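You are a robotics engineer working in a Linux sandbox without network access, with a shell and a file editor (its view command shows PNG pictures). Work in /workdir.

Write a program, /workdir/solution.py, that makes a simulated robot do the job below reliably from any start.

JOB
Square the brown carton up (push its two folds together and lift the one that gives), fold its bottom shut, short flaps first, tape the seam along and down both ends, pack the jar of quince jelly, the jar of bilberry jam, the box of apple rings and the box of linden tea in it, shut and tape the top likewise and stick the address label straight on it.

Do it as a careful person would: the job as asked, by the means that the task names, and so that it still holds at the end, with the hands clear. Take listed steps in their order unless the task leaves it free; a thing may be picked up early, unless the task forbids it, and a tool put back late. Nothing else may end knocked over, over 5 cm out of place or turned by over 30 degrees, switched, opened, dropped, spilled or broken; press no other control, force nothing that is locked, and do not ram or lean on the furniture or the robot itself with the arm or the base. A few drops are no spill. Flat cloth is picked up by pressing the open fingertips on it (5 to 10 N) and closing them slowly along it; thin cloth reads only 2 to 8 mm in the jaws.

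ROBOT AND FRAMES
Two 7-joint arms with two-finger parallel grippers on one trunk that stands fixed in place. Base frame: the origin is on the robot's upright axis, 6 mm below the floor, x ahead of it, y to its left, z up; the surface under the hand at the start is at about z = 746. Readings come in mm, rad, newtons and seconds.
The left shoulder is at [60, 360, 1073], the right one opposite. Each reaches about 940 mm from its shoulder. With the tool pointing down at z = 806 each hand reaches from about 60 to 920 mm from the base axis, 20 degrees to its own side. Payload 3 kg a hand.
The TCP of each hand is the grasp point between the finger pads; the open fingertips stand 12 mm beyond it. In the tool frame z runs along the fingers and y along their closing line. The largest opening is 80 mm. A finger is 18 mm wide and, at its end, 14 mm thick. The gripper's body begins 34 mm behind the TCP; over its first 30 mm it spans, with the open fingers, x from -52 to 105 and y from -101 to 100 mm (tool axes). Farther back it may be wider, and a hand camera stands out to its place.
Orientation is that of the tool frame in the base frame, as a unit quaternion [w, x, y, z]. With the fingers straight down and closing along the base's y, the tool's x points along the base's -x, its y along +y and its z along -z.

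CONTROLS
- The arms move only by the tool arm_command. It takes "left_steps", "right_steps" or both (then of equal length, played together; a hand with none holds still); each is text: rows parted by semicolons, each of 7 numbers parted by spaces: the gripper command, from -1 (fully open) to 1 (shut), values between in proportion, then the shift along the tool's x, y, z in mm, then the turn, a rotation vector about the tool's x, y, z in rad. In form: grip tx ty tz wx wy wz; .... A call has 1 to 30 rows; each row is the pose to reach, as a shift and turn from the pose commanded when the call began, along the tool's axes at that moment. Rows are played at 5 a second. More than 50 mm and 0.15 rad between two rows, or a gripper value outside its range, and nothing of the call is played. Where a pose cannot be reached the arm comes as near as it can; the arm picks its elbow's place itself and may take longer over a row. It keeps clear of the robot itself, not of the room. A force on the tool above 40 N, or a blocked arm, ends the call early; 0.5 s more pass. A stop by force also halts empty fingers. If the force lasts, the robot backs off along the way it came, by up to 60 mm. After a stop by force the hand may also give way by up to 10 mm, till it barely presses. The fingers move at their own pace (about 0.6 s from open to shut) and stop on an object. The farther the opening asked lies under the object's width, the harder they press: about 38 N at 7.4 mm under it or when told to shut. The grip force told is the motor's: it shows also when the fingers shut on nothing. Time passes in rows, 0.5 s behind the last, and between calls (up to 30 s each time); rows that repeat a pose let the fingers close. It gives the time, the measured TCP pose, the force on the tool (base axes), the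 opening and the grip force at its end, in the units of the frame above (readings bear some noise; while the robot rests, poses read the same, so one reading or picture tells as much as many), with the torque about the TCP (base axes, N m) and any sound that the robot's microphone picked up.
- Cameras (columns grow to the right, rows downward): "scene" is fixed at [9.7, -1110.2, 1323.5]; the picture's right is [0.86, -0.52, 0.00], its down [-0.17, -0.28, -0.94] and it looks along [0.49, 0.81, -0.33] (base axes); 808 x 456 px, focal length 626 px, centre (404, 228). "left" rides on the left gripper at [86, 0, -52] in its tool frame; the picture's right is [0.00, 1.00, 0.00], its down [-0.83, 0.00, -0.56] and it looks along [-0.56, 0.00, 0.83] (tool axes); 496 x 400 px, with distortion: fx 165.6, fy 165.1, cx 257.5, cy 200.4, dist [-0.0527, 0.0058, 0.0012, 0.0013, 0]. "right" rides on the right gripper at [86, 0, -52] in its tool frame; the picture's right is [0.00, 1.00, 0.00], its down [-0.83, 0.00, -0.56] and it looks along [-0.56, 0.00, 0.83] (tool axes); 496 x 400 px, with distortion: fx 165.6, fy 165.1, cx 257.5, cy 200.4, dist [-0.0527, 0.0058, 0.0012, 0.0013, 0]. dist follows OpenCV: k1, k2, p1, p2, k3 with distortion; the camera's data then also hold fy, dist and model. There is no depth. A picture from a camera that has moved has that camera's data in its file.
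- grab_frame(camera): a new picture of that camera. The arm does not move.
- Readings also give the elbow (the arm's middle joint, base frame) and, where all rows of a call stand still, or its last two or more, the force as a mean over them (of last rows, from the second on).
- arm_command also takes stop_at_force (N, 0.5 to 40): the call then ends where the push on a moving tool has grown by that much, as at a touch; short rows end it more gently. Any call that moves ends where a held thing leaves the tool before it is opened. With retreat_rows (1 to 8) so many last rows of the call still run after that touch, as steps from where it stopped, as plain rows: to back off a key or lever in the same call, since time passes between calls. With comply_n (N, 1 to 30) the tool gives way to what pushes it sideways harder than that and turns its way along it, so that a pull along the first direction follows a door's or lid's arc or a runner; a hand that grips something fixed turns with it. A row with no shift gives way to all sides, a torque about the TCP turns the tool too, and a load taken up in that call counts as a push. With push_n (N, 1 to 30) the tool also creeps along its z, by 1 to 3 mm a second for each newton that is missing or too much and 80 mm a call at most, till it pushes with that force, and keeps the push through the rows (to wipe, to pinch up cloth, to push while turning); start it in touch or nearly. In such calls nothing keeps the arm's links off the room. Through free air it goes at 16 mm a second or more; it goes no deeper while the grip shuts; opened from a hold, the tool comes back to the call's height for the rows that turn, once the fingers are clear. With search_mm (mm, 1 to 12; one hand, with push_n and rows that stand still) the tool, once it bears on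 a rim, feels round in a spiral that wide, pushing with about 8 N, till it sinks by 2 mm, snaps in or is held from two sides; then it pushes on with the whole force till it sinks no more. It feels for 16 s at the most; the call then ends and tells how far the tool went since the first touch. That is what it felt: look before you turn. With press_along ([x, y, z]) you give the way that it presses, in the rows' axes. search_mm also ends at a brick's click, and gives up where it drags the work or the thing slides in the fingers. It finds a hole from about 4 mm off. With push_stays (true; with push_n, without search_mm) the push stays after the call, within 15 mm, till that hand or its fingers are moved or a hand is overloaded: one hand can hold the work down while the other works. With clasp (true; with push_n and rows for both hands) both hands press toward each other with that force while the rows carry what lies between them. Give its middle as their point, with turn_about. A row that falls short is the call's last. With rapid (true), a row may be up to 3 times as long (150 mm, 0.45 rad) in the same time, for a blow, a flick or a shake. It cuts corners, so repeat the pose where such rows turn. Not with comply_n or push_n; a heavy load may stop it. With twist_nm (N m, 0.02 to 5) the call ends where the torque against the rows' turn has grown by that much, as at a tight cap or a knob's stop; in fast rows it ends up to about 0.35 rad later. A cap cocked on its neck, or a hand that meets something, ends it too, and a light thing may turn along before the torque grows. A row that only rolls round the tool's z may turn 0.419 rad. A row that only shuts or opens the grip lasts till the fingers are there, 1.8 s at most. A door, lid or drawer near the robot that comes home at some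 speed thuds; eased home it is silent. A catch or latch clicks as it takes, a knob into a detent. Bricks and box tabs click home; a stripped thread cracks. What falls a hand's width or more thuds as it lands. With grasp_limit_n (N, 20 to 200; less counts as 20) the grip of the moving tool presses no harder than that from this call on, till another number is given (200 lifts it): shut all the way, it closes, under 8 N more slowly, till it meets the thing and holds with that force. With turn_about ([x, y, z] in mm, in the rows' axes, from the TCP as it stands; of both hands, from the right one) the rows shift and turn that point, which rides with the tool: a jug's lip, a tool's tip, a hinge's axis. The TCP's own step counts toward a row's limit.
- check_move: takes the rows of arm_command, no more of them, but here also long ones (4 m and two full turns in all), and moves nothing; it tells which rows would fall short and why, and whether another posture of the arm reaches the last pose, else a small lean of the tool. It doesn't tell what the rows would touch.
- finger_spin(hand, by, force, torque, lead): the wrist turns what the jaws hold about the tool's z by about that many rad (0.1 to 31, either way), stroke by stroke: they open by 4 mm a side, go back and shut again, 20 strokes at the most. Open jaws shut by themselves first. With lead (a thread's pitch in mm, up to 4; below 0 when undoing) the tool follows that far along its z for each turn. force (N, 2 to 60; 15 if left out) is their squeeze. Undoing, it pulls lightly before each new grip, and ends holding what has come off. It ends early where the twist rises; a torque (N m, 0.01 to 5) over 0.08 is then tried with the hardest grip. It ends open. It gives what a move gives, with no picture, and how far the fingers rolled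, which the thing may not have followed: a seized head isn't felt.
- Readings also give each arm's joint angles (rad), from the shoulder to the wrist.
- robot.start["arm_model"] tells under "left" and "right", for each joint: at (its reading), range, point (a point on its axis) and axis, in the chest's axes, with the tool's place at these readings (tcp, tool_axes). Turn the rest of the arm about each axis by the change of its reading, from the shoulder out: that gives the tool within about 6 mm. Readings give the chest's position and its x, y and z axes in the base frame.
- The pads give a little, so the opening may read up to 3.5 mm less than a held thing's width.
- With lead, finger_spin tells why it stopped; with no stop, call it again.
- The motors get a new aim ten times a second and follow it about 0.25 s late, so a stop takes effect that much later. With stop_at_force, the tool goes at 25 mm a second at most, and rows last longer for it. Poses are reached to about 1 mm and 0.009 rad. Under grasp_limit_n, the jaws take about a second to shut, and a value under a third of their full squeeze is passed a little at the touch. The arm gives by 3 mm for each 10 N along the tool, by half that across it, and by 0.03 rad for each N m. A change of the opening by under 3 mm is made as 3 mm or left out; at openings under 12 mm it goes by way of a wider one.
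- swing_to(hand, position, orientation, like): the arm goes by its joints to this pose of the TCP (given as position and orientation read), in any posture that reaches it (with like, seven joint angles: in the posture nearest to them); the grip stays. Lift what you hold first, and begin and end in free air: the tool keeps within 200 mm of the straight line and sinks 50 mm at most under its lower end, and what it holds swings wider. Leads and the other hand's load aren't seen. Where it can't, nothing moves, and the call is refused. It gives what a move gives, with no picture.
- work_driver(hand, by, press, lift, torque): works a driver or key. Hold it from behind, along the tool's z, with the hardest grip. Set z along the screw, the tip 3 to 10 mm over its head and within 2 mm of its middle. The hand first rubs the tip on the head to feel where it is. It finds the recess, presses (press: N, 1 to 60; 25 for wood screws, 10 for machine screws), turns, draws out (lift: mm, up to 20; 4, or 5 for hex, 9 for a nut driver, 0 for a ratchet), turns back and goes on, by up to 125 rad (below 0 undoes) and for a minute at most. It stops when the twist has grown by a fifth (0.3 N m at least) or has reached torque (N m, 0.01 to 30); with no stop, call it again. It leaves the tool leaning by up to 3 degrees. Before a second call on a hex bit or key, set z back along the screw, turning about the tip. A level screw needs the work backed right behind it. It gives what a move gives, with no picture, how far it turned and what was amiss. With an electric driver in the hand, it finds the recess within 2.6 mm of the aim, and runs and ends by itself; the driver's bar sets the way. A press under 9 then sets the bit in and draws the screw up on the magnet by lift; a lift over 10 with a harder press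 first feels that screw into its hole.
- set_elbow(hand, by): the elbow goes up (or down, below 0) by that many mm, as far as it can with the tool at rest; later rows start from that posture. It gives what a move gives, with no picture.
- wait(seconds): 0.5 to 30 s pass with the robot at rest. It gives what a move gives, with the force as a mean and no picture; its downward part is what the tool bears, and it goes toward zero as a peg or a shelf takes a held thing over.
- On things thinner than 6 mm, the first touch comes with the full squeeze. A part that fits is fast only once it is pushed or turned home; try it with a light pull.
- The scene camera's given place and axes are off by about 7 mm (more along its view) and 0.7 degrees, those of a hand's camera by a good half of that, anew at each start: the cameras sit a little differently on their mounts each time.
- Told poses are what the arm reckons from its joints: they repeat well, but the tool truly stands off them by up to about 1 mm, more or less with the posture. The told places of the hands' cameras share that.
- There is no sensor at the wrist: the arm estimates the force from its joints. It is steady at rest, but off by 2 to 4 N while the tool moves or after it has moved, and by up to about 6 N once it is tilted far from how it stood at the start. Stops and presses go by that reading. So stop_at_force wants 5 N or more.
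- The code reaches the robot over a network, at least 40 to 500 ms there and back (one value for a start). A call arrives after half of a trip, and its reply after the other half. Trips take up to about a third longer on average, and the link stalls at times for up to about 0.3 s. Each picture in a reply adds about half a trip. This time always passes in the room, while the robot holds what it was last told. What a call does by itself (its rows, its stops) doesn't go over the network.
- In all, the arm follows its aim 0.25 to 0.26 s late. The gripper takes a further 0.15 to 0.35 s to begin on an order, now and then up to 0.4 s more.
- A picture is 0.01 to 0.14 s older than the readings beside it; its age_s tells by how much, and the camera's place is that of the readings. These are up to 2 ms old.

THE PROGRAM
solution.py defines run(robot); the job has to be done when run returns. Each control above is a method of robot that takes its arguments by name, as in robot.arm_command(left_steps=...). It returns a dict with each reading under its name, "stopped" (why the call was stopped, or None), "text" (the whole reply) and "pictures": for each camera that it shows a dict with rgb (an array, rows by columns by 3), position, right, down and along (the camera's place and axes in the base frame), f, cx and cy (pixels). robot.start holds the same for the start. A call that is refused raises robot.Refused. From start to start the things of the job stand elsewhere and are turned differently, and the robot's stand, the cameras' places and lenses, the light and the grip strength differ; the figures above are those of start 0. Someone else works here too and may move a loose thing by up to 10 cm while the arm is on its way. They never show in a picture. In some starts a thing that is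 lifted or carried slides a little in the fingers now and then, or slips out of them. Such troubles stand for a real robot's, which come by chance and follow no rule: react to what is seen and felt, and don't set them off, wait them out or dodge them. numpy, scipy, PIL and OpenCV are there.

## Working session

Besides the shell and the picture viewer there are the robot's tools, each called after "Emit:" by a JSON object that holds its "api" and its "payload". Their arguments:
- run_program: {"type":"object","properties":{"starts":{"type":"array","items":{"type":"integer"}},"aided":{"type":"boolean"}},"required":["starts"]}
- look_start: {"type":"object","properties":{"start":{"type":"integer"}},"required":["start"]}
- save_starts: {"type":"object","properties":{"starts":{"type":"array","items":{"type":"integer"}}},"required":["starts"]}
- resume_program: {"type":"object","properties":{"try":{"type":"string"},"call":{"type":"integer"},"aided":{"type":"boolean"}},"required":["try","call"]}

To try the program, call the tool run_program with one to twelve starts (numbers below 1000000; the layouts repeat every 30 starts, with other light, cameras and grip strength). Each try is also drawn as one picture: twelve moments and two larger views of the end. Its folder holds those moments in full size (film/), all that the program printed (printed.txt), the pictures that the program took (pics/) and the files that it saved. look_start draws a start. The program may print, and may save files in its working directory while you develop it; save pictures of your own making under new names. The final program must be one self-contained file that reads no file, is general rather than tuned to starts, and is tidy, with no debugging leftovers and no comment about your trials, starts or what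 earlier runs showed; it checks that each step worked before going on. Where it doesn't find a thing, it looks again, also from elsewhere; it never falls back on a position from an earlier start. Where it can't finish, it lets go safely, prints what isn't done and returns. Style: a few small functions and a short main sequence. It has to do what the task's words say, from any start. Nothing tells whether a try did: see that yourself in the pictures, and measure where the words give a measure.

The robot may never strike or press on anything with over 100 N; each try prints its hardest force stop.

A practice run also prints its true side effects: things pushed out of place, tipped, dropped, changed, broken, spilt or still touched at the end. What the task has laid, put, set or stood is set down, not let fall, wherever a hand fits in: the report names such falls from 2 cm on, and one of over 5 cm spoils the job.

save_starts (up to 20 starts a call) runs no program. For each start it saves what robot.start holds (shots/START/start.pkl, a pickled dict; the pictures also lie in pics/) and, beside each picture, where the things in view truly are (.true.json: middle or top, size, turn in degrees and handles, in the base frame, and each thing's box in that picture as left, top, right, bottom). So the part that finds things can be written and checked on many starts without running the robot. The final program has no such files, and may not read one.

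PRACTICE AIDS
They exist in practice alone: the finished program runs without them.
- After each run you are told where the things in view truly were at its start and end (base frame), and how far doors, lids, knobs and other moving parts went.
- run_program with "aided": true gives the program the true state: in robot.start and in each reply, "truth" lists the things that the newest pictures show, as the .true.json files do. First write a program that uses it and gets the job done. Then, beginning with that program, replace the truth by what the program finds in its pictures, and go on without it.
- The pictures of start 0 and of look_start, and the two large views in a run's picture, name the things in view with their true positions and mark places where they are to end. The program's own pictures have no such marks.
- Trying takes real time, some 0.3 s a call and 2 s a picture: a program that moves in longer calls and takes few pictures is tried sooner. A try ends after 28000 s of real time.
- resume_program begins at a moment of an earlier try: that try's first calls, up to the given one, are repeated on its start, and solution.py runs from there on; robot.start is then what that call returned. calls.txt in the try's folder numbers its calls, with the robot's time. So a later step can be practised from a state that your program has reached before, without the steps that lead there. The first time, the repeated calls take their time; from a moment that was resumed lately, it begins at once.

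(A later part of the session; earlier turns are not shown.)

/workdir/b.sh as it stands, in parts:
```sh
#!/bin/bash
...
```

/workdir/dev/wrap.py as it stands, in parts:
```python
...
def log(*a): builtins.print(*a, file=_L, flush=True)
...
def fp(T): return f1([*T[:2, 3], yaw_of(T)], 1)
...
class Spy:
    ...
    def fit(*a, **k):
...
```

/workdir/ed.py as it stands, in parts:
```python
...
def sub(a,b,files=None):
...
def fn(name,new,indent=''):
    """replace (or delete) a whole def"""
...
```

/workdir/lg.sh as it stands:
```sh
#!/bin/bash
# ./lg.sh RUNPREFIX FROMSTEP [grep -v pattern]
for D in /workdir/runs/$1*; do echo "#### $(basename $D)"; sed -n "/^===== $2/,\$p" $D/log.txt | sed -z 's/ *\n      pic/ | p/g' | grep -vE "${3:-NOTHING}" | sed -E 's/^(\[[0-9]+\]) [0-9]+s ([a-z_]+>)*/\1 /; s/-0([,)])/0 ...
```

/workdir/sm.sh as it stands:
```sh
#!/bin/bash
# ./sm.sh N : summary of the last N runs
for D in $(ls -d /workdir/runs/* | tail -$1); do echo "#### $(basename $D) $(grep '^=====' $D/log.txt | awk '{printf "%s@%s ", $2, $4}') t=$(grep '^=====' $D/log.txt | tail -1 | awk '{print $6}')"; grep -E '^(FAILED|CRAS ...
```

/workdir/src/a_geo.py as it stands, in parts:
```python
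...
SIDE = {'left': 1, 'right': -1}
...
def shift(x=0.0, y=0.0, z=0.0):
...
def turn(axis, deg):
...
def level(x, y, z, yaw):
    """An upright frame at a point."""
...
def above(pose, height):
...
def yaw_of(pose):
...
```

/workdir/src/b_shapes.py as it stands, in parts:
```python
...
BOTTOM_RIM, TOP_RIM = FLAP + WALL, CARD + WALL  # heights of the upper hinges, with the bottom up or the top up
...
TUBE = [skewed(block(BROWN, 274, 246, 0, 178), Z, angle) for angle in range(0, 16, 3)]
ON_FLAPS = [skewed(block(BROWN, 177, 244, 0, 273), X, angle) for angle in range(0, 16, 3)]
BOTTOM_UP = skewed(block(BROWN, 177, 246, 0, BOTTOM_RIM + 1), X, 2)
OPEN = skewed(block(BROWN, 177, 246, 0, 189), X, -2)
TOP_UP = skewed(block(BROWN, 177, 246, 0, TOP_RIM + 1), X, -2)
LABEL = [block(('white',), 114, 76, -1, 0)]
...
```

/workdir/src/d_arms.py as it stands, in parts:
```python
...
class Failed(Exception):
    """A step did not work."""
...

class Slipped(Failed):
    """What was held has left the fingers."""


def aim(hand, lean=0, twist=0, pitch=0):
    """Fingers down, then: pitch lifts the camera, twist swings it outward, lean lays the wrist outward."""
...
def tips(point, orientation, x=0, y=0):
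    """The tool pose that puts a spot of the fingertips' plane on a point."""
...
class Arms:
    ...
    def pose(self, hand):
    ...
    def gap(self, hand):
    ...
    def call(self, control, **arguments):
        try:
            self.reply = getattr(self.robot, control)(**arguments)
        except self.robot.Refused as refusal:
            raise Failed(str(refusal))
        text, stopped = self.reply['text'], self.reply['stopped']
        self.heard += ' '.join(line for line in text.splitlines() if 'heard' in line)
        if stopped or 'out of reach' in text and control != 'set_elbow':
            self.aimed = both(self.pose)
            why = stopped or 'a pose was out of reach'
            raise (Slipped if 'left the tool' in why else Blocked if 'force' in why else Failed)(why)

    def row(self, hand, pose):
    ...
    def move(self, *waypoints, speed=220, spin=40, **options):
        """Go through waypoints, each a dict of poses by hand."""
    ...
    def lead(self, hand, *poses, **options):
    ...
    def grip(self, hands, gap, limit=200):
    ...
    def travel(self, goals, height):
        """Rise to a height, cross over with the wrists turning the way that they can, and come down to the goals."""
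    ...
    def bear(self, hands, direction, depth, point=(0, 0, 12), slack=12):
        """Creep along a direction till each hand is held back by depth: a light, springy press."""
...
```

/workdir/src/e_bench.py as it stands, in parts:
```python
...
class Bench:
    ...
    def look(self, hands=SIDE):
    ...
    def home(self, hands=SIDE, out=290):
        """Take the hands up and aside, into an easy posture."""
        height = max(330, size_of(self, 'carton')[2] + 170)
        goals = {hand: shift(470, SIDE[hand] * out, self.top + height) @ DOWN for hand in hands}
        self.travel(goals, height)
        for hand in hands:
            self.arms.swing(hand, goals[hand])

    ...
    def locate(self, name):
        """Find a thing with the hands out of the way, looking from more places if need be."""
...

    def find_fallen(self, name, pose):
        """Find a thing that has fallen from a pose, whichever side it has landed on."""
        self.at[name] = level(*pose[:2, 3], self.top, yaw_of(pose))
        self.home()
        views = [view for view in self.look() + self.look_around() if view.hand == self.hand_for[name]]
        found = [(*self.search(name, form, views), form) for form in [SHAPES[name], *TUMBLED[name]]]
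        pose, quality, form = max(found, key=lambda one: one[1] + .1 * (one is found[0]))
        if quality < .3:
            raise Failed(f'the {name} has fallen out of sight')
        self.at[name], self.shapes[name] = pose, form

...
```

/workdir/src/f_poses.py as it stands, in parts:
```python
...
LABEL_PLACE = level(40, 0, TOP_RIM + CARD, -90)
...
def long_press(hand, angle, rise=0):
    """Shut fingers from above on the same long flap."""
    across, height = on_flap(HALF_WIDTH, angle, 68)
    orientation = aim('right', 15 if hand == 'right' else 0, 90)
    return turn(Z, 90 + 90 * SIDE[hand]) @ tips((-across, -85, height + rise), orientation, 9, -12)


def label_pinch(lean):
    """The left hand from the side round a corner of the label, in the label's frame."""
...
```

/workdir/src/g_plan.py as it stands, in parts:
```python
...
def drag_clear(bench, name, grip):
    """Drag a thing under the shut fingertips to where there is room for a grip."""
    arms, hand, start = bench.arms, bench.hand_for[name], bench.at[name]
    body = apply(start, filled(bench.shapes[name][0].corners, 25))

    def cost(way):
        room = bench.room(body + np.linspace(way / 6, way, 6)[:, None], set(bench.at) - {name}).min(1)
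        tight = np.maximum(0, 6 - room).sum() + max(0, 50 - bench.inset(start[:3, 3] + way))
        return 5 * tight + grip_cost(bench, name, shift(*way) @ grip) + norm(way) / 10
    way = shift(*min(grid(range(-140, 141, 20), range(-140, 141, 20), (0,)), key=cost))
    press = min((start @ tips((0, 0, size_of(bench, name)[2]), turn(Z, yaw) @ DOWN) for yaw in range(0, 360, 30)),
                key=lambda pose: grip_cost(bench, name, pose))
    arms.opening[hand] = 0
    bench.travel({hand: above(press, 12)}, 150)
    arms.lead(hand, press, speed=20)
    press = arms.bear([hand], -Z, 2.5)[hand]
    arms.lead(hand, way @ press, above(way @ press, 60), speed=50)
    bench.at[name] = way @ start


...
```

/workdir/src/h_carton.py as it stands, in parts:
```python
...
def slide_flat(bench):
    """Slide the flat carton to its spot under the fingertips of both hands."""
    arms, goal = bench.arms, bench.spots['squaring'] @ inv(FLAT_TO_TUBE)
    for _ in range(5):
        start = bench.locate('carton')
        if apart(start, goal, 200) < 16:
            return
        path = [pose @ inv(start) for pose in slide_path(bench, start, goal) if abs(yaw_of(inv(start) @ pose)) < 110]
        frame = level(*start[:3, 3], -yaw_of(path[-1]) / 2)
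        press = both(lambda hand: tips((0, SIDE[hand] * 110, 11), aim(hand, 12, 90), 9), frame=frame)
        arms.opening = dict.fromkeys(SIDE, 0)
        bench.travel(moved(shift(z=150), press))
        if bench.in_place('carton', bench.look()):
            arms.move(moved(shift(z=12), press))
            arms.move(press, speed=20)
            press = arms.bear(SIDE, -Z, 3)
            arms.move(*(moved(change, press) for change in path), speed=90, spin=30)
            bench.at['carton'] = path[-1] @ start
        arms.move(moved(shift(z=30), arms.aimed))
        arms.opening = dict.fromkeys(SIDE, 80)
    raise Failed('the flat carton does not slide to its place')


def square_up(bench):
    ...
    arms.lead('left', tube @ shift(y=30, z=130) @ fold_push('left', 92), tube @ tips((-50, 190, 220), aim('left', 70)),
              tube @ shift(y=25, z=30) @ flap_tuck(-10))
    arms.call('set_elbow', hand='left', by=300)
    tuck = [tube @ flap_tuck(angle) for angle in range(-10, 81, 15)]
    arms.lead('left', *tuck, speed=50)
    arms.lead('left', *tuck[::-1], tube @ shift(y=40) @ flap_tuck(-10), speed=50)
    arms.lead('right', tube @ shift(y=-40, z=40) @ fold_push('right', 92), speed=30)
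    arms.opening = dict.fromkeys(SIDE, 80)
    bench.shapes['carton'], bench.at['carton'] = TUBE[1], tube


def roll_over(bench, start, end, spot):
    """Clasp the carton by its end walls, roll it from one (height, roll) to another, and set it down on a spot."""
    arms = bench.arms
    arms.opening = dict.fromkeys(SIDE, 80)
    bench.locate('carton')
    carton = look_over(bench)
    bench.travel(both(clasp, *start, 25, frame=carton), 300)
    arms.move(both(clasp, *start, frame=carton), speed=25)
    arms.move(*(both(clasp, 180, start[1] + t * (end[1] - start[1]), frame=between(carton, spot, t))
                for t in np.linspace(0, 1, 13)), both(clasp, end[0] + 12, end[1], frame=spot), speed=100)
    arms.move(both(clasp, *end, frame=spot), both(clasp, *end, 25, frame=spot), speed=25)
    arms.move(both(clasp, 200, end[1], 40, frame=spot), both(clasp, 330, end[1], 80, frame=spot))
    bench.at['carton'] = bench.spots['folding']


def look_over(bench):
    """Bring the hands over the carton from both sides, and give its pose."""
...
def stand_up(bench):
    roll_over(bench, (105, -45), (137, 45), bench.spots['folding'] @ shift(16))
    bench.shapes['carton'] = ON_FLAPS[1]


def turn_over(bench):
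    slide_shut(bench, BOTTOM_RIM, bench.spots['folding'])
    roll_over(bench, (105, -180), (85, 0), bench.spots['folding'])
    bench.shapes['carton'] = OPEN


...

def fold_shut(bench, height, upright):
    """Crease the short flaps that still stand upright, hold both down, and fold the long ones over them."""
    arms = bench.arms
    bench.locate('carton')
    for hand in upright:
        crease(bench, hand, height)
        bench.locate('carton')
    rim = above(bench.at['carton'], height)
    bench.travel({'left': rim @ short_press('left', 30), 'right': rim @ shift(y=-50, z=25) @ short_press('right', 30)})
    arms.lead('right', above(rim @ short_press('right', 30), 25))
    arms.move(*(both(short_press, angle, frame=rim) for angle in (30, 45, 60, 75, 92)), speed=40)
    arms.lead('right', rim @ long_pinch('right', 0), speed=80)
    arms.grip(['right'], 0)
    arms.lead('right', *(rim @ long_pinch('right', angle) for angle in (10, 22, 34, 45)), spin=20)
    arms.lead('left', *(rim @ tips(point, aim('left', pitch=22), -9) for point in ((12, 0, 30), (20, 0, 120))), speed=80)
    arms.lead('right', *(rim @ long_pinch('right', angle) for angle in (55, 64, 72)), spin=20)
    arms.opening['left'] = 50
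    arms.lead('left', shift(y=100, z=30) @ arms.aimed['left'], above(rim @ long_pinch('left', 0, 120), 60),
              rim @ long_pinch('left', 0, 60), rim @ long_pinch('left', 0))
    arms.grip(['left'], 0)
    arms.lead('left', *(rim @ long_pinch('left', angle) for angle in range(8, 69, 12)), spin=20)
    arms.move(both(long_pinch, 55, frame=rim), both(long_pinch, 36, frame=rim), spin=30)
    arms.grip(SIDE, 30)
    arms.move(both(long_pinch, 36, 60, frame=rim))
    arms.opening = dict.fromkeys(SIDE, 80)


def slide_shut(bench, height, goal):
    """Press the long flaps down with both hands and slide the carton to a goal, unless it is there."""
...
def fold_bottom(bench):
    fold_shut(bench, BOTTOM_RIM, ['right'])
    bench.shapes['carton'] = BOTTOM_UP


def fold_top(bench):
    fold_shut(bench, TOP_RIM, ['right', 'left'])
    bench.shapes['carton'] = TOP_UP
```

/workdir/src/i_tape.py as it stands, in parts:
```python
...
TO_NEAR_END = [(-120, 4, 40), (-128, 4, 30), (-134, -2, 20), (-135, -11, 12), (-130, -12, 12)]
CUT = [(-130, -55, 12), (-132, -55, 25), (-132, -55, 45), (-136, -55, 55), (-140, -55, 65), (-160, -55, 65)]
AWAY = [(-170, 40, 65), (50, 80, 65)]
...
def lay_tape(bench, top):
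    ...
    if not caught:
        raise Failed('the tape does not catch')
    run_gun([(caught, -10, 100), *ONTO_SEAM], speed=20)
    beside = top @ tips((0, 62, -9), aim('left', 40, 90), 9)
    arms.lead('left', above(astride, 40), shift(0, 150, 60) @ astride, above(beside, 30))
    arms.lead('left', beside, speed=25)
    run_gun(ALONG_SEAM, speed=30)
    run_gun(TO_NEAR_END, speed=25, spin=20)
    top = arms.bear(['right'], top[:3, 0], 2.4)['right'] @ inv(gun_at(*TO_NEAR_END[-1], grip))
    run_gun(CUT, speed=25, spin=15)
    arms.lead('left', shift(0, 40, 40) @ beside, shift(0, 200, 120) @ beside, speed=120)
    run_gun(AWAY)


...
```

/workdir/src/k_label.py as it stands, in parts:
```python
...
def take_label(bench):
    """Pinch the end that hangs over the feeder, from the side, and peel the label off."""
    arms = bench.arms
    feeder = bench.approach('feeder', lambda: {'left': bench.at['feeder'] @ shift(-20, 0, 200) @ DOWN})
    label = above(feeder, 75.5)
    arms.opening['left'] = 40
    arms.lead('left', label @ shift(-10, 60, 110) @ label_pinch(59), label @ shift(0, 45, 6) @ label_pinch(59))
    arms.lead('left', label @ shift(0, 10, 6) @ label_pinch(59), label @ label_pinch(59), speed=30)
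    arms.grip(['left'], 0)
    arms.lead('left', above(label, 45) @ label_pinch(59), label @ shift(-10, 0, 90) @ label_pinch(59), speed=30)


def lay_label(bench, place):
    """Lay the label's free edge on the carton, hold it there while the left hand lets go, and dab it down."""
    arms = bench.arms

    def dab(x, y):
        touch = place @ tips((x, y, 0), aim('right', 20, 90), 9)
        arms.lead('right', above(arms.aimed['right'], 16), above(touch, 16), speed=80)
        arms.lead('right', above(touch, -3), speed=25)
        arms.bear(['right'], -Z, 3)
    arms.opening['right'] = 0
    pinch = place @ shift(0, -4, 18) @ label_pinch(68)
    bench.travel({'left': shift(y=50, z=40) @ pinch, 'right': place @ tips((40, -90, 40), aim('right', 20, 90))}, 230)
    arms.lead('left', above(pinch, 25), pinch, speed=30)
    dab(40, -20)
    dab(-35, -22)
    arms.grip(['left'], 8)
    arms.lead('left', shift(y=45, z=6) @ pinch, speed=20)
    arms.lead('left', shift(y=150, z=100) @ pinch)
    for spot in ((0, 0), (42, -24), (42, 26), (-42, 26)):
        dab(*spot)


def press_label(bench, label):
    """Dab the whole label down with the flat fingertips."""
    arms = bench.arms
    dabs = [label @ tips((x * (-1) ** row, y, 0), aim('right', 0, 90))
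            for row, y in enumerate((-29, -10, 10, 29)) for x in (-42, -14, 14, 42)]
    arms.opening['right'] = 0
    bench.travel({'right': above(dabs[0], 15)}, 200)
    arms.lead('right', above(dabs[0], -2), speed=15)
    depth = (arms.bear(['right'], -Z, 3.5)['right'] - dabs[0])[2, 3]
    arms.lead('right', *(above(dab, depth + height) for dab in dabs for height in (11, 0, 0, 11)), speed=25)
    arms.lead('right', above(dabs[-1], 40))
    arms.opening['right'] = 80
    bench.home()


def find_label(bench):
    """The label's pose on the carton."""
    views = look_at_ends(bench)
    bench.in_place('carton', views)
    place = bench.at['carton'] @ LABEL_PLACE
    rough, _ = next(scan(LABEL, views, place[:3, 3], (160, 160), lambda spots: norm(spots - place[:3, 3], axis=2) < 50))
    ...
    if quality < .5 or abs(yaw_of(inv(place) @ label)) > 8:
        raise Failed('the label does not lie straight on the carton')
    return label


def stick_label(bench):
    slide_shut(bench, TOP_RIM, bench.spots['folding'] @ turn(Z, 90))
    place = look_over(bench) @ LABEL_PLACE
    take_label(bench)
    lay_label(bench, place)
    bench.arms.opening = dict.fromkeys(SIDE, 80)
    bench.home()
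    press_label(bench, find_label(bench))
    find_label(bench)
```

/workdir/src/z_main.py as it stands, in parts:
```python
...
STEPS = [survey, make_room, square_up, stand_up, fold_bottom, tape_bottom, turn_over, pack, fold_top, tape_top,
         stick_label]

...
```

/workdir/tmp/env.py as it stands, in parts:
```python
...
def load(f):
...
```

View /workdir/tmp/m.png

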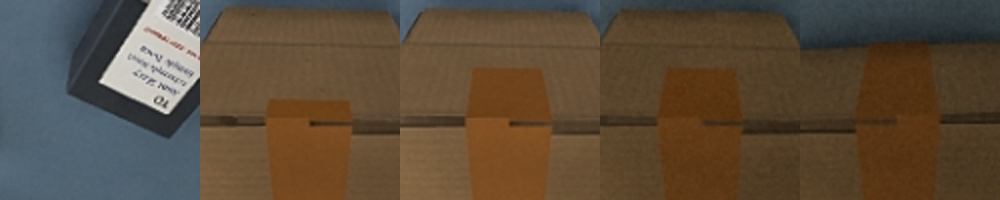

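```bash
cd /workdir; python3 - <<'E'
from ed import *
sub("""aim('right', 15 if hand == 'right' else 0, 90)""","""aim('right', 20 if hand == 'right' else 0, 90)""")
sub("tips((-across, -85, height + rise)","tips((-across, -95, height + rise)")
sub("tips((0, SIDE[hand] * 110, 11), aim(hand, 12, 90), 9)","tips((0, SIDE[hand] * 120, 11), aim(hand, 0, 90))")
sub("""            arms.move(press, speed=20)
""","""            arms.move(press, speed=10)
""")
sub("arms.lead(hand, press, speed=20)","arms.lead(hand, press, speed=10)")
sub("top[:3, 0], 2.4)","top[:3, 0], 3.2)")
sub("CUT = [(-130, -55, 12), (-132, -55, 25), (-132, -55, 45),","CUT = [(-128, -55, 12), (-130, -55, 25), (-131, -55, 45),")
sub('''class Slipped(Failed):''','''class Unreachable(Failed):
    """An arm has not got to a pose."""


class Slipped(Failed):''')
sub("""            why = stopped or 'a pose was out of reach'
            raise (Slipped if 'left the tool' in why else Blocked if 'force' in why else Failed)(why)
""","""            if not stopped:
                raise Unreachable('a pose was out of reach')
            raise (Slipped if 'left the tool' in stopped else Blocked if 'force' in stopped else Failed)(stopped)
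""")
sub("""        self.travel(goals, height)
        for hand in hands:""","""        with suppress(Unreachable):
            self.travel(goals, height)
        for hand in hands:""")
E
for s in 48 40 43 54 58; do grep 'in_place feeder' runs/072_start$s/log.txt; done;  W=150 ./lg.sh 072_start48 stick_label | grep -A22 'see feeder' | sed -E 's/ g0//' | cut -c1-100 | tail -21
```

```text
   [515] in_place feeder True (.76,.76) (592.4,270.2,4.8) true (591,269,817,5,0)
   [515] in_place feeder True (.75,.75) (739.9,175.5,-26.6) true (738,176,806,-27,0)
   [512] in_place feeder True (.76,.76) (742.9,166.7,17.8) true (742,166,825,18,0)
   [643] in_place feeder True (.76,.76) (500.7,382.9,-28.8) true (499,383,811,-29,0)
   [582] in_place feeder True (.74,.74) (579.3,323.4,-11.0) true (580,324,825,-11,0)
[517] take_label:1337 L(542,298,822) g40 
[518] grip:1338 L(542,298,827) e(0,-1,5) F(-4,-1,14) 
[519] take_label:1339 L(532,298,912) 
[520] travel:1353 L(400,69,912) R(493,-101,901) g0 
[521] lay_label:1354 L(399,19,872) 
[522] dab:1348 R(489,-22,880) 
[523] dab:1349 R(490,-23,862) 
[524] bear:1350 R(490,-23,862) e(0,0,3) F(-1,3,8) 
[525] dab:1348 R(415,-28,880) 
[526] dab:1349 R(415,-28,862) 
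[527] bear:1350 R(415,-28,862) e(0,0,3) F(0,2,7) 
[528] grip:1357 L(400,18,872) g9 
[529] lay_label:1358 L(400,63,878) g9 
[530] lay_label:1359 L(399,168,972) g9 
[531] dab:1348 R(449,-5,880) 
[532] dab:1349 R(449,-5,862) 
[533] bear:1350 R(449,-5,862) e(0,-1,3) F(0,0,5) 
[534] dab:1348 R(492,-26,880) 
[535] dab:1349 R(492,-27,862) 
[536] bear:1350 R(492,-27,862) e(0,-1,3) F(-1,3,7) 
[537] dab:1348 R(490,24,880) 
```

```bash
cd /workdir; for s in 072_start40 072_start43 072_start54 072_start58 071; do W=150 ./lg.sh $s stick_label | grep -A4 'see feeder' | tail -3 | sed -E 's/ g0//; s/^[^L]*L//' | cut -c1-110 | tr '\n' '|'; echo; done; W=250 ./lg.sh 071 stick_label | grep -oE '^\[[0-9]+\] [a-z_]+|label\([^)]*\)' | tr '\n' ' ' | grep -oE '\[[0-9]+\] [a-z_]+ label\([^)]*\)' | head -12 | tr '\n' ' '; grep '^top' runs/072*/log.txt | cut -d' ' -f2,3 | tr '\n' ' '
```

```text
(711,226,812) g40 |(711,225,817) e(-1,0,5) F(-9,0,11) |(702,230,902) |
(687,183,830) g40 |(688,182,835) e(1,-1,5) F(-3,0,10) |(678,180,920) |
(475,434,817) g40 |(474,433,821) e(0,-1,4) F(-8,0,9) |(465,440,907) |
(538,364,831) g40 |(538,362,835) e(0,-2,4) F(-3,0,11) |(529,366,921) |
(614,250,814) g40 | p 543 lt=90 bb=90 T w=88 c(452.5,-8.5,785.0) yaw-90 label(673,248,808,-59,0,807,809)|(615,250,819) e(1,-1,5) F(-2,0,11) | p 545 lt=90 bb=90 T w=88 c(452.5,-8.5,785.0) yaw-90 label(673,248,814,-59|(606,245,904) | p 547 lt=90 bb=90 T w=88 c(452.5,-8.5,785.0) yaw-90 label(657,251,877,-59,40,846,908)|
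[512] slide_shut label(673,248,808,-59,0,807,809) [516] slide_shut label(673,248,808,-59,0,807,809) [518] slide_shut label(673,248,808,-59,0,807,809) [520] bear label(673,248,808,-59,0,807,809) [522] bear label(673,248,808,-59,0,807,809) [524] slide_shut label(673,248,808,-59,0,807,809) [526] slide_shut label(673,248,808,-59,0,807,809) [528] slide_shut label(673,248,808,-59,0,807,809) [540] take_label label(673,248,808,-59,0,807,809) [542] take_label label(673,248,808,-59,0,807,809) [544] grip label(673,248,814,-59,0,808,821) [546] take_label label(657,251,877,-59,40,846,908) 742.7 [743.0] 730.3 [731.0] 748.4 [749.0] 740.7 [741.0] 744.1 [744.0] 735.8 [735.0] 740.7 [741.0] 749.6 [750.0] 
```

```bash
cd /workdir; python3 - <<'E'
from ed import *
sub("""    arms.opening['right'] = 0
    pinch = place @ shift(0, -4, 18) @ label_pinch(68)
    bench.travel({'left': shift(y=50, z=40) @ pinch, 'right': place @ tips((40, -90, 40), aim('right', 20, 90))}, 230)
    arms.lead('left', above(pinch, 25), pinch, speed=30)
""","""    pinch = straight_pinch(bench, place)
    arms.opening['right'] = 0
    bench.travel({'right': place @ tips((40, -90, 40), aim('right', 20, 90))}, 200)
    arms.lead('left', above(pinch, 25), pinch, speed=30)
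""")
sub('''def lay_label(bench, place):''','''def straight_pinch(bench, place):
    """See from the right hand how the label lies in the left one. Gives the pose that lays it straight on a place."""
    pinch, hover = shift(0, -4, 18) @ label_pinch(68), above(place, 40)
    bench.travel({'left': hover @ pinch}, 230)
    bench.travel({'right': place @ shift(60, -20, 240) @ aim('right', pitch=25)})
    label, quality = fit(LABEL, bench.look(['right']), hover @ shift(0, -2, 8) @ turn(X, 28))
    log('CHECK held label', quality, fp(inv(hover) @ label), [fp(inv(hover) @ level(*t['centre'], t['yaw'] + 90)) + str((t['tilt'], t['centre'][2] - hover[2, 3])) for t in [bench.arms.robot.fresh.get('address label')] if t])
    if quality < .35:
        raise Failed('the label is not in the hand')
    return place @ turn(Z, -yaw_of(inv(hover) @ label)) @ pinch


def lay_label(bench, place):''')
E
./b.sh - 072_start48 stick_label
```

```text
resume 072_start48 489
```

Emit:
{"api": "resume_program", "payload": {"try": "072_start48", "call": 489, "aided": true}}

```text
start 48: the program ran to its end; ended at 1203 s after 88 calls; force stops 0; side effects: none; picture: runs/073_start48/film.png
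truly, at the start (base frame, mm): brown carton middle [476.0, 29.0, 743.0], turned -85.0 degrees; jar of quince jelly middle [398.0, 298.0, 772.0], turned 101.0 degrees; brown carton inside top [431.0, 25.0, 830.0], turned -85.0 degrees; jar of bilberry jam middle [459.0, -304.0, 772.0], turned 0.0 degrees; box of apple rings middle [367.0, -352.0, 761.0], turned 75.0 degrees; box of linden tea middle [487.0, 275.0, 759.0], turned 41.0 degrees; address label middle [591.0, 269.0, 817.0], turned -85.0 degrees; label feeder middle [617.0, 271.0, 779.0], turned -85.0 degrees; brown carton right top flap middle [583.0, -168.0, 746.0], turned to -0.0 degrees (shut 90.0, open 0.0); brown carton back top flap middle [583.0, -133.0, 753.0], turned to 0.0 degrees (shut 90.0, open 0.0); brown carton right wall middle [493.0, -176.0, 746.0], turned to 2.0 degrees (shut 90.0, open 0.0); brown carton back wall middle [490.0, -141.0, 753.0], turned to 178.0 degrees (shut 90.0, open 0.0); blue tape gun middle [551.0, -465.0, 770.0], turned 10.0 degrees; brown carton left top flap middle [563.0, 71.0, 750.0], turned to 0.0 degrees (shut 90.0, open 0.0); leaflet middle [874.0, -74.0, 874.0], turned -85.0 degrees; brown carton left wall middle [473.0, 64.0, 750.0], turned to 2.0 degrees (shut 90.0, open 0.0)
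truly, at the end (base frame, mm): brown carton middle [447.0, 38.0, 794.0], turned 0.0 degrees; address label middle [448.0, -6.0, 846.0], turned -90.0 degrees; brown carton back top flap middle [455.0, -93.0, 845.0], turned to 89.9 degrees (shut 90.0, open 0.0); brown carton back wall middle [455.0, -136.0, 794.0], turned to 92.3 degrees (shut 90.0, open 0.0); label feeder middle [617.0, 271.0, 779.0], turned -85.0 degrees; brown carton right top flap middle [530.0, -50.0, 841.0], turned to 89.7 degrees (shut 90.0, open 0.0); brown carton left top flap middle [372.0, -48.0, 841.0], turned to 89.7 degrees (shut 90.0, open 0.0); blue tape gun middle [558.0, -457.0, 770.0], turned 12.0 degrees; brown carton front top flap middle [448.0, -6.0, 844.0], turned to 90.0 degrees (shut 90.0, open 0.0); brown carton right wall middle [573.0, -48.0, 794.0], turned to 87.7 degrees (shut 90.0, open 0.0); brown carton back bottom flap middle [455.0, -93.0, 743.0], turned to 90.0 degrees (shut 90.0, open 0.0); brown carton left wall middle [329.0, -50.0, 794.0], turned to 87.7 degrees (shut 90.0, open 0.0)
truly, parts that move: brown carton right top flap turns from 90 (shut) to 0 (open) degrees: -0 at the start, -0 to 92.3 on the way, 89.7 at the end; brown carton back top flap turns from 90 (shut) to 0 (open) degrees: 0 at the start, -1.7 to 90.3 on the way, 89.9 at the end; brown carton right wall turns from 90 (shut) to 0 (open) degrees: 2 at the start, 2 to 94.6 on the way, 87.7 at the end; brown carton back wall turns from 90 (shut) to 0 (open) degrees: 178 at the start, 85.4 to 178 on the way, 92.3 at the end; brown carton left top flap turns from 90 (shut) to 0 (open) degrees: 0 at the start, 0 to 91.1 on the way, 89.7 at the end; brown carton left wall turns from 90 (shut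) to 0 (open) degrees: 2 at the start, 2 to 94.6 on the way, 87.7 at the end; brown carton front top flap turns from 90 (shut) to 0 (open) degrees: 0 at the start, -0.7 to 90.3 on the way, 90 at the end; brown carton back bottom flap turns from 90 (shut) to 0 (open) degrees: 0 at the start, -1.5 to 90.3 on the way, 90 at the end
```

```bash
cd /workdir; T=12 W=220 ./sm.sh 1
```

```text
#### 073_start48 stick_label@489 end@574  t=1202.4
CHECK held label 0.6125 (-0.1,1.9,2.4) ['(-2.2,3.1,0.4)(34, np.float64(-1.6562999114455579))']
CHECK label 0.574468085106383 (-0.6,-0.1,-0.8)
CHECK label 0.6115107913669064 (-6.2,-0.1,-0.5)
```

```bash
cd /workdir; rm -f tmp/m.png; python3 - <<'E'
import glob,json,cv2,numpy as np
fs=sorted(glob.glob('runs/073_start48/pics/*_right.png'),key=lambda f:int(f.split('/')[-1].split('_')[0]))
f=[f for f in fs if json.load(open(f[:-4]+'.json'))['along'][2]<-.97][0]
cv2.imwrite('tmp/m.png',np.hstack([cv2.resize(cv2.imread(g)[y:y+200,150:370],None,fx=2,fy=2,interpolation=cv2.INTER_CUBIC) for g,y in ((f,100),(fs[-2],140))]))
E
```

```text
(no output)
```

View /workdir/tmp/m.png

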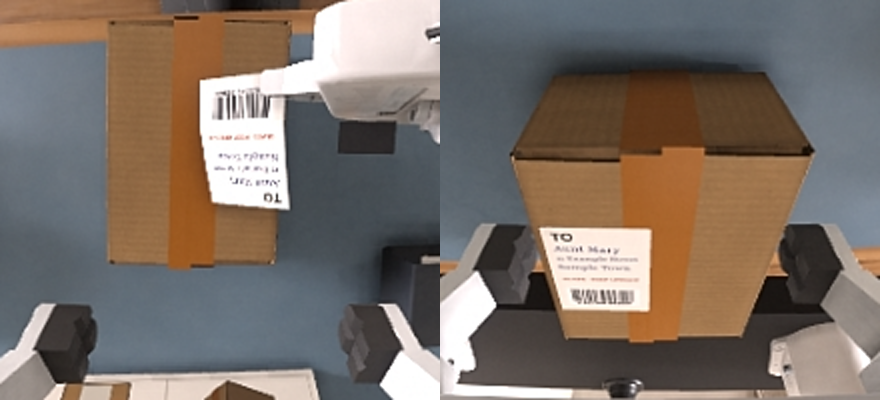

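```bash
cd /workdir; grep -h 'fold_shut>grip' runs/072*/log.txt | grep -oE ' g[0-9]+' | sort | uniq -c | tr '\n' ' '; ./lg.sh 072_start4 stand_up | grep -A1 'travel.*L(.*R(.*' | grep -E 'roll_over' | cut -c1-120 | head -4; python3 - <<'E'
from ed import *
sub('''    def find_fallen(self''','''    def expect(self, form, pose):
        """See that the carton has taken a new form; if not, it counts as having the old one still."""
        old, self.shapes['carton'], self.at['carton'] = self.shapes['carton'], form, pose
        try:
            self.locate('carton')
        except Failed:
            self.shapes['carton'] = old
            raise

    def find_fallen(self''')
sub("    bench.shapes['carton'], bench.at['carton'] = TUBE[1], tube\n","    bench.expect(TUBE[1], tube)\n")
sub("    bench.at['carton'] = bench.spots['folding']\n","")
sub("    bench.shapes['carton'] = ON_FLAPS[1]\n","    bench.expect(ON_FLAPS[1], bench.spots['folding'])\n")
sub("    bench.shapes['carton'] = OPEN\n","    bench.expect(OPEN, bench.spots['folding'])\n")
sub("    bench.shapes['carton'] = BOTTOM_UP\n","    bench.expect(BOTTOM_UP, bench.at['carton'])\n")
sub("    bench.shapes['carton'] = TOP_UP\n","    bench.expect(TOP_UP, bench.at['carton'])\n")
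fn('stick_label','')
fn('press_label','')
sub("""        raise Failed('the label does not lie straight on the carton')
    return label
""",'''        raise Failed('the label does not lie straight on the carton')
    return label


def stick_label(bench):
    slide_shut(bench, TOP_RIM, bench.spots['folding'] @ turn(Z, 90))
    place = look_over(bench) @ LABEL_PLACE
    take_label(bench)
    lay_label(bench, place)
    bench.arms.opening = dict.fromkeys(SIDE, 80)
    bench.home()


def press_label(bench):
    """Dab the whole label down with the flat fingertips."""
    arms, label = bench.arms, find_label(bench)
    dabs = [label @ tips((x * (-1) ** row, y, 0), aim('right', 0, 90))
            for row, y in enumerate((-29, -10, 10, 29)) for x in (-42, -14, 14, 42)]
    arms.opening['right'] = 0
    bench.travel({'right': above(dabs[0], 15)}, 200)
    arms.lead('right', above(dabs[0], -2), speed=15)
    depth = (arms.bear(['right'], -Z, 3.5)['right'] - dabs[0])[2, 3]
    arms.lead('right', *(above(dab, depth + height) for dab in dabs for height in (11, 0, 0, 11)), speed=25)
    arms.lead('right', above(dabs[-1], 40))
    arms.opening['right'] = 80
    bench.home()
    find_label(bench)
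''')
sub("         stick_label]","         stick_label, press_label]")
E
./b.sh; tail -5 src/k_label.py | cat -A | tail -4
```

```text
      6  g2      15  g3      26  g30       5  g4 [133] roll_over:1068 L(518,149,836) e(0,4,0) F(-5,8,0) g80 R(543,-124,837) e(1,-4,0) F(2,-6,-1) g80 
[271] roll_over:1068 L(527,137,838) e(-1,4,0) F(-7,9,1) g80 R(538,-139,838) e(2,-5,0) F(3,-8,-1) g80 
[127] roll_over:1068 L(528,182,854) e(0,4,0) F(-5,10,-2) g80 R(537,-92,856) e(1,-4,1) F(5,-9,2) g80 
[265] roll_over:1068 L(516,134,856) e(-1,4,0) F(-6,10,0) g80 R(527,-140,856) e(3,-5,0) F(5,-8,0) g80 
    bench.home()$
    find_label(bench)$
$
$
```

```bash
cd /workdir; python3 - <<'E'
from ed import *
sub("""    arms.grip(['right'], 0)
    arms.lead('right', *(rim""","""    pinch_flap(arms, 'right')
    arms.lead('right', *(rim""")
sub("""    arms.grip(['left'], 0)
    arms.lead('left', *(rim""","""    pinch_flap(arms, 'left')
    arms.lead('left', *(rim""")
sub("def fold_shut(bench","""def pinch_flap(arms, hand):
    arms.grip([hand], 0)
    if arms.gap(hand) < 1:
        raise Failed('a long flap is not between the fingers')


def fold_shut(bench""")
E
./b.sh; sed -i "s/CHECK gun 0.\[45\]|/CHECK gun 0.[45]|CHECK label 0.[5-9].*,-?[01].[0-9]\\\\)|feel:/" sm.sh
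```

```text
(no output)
```

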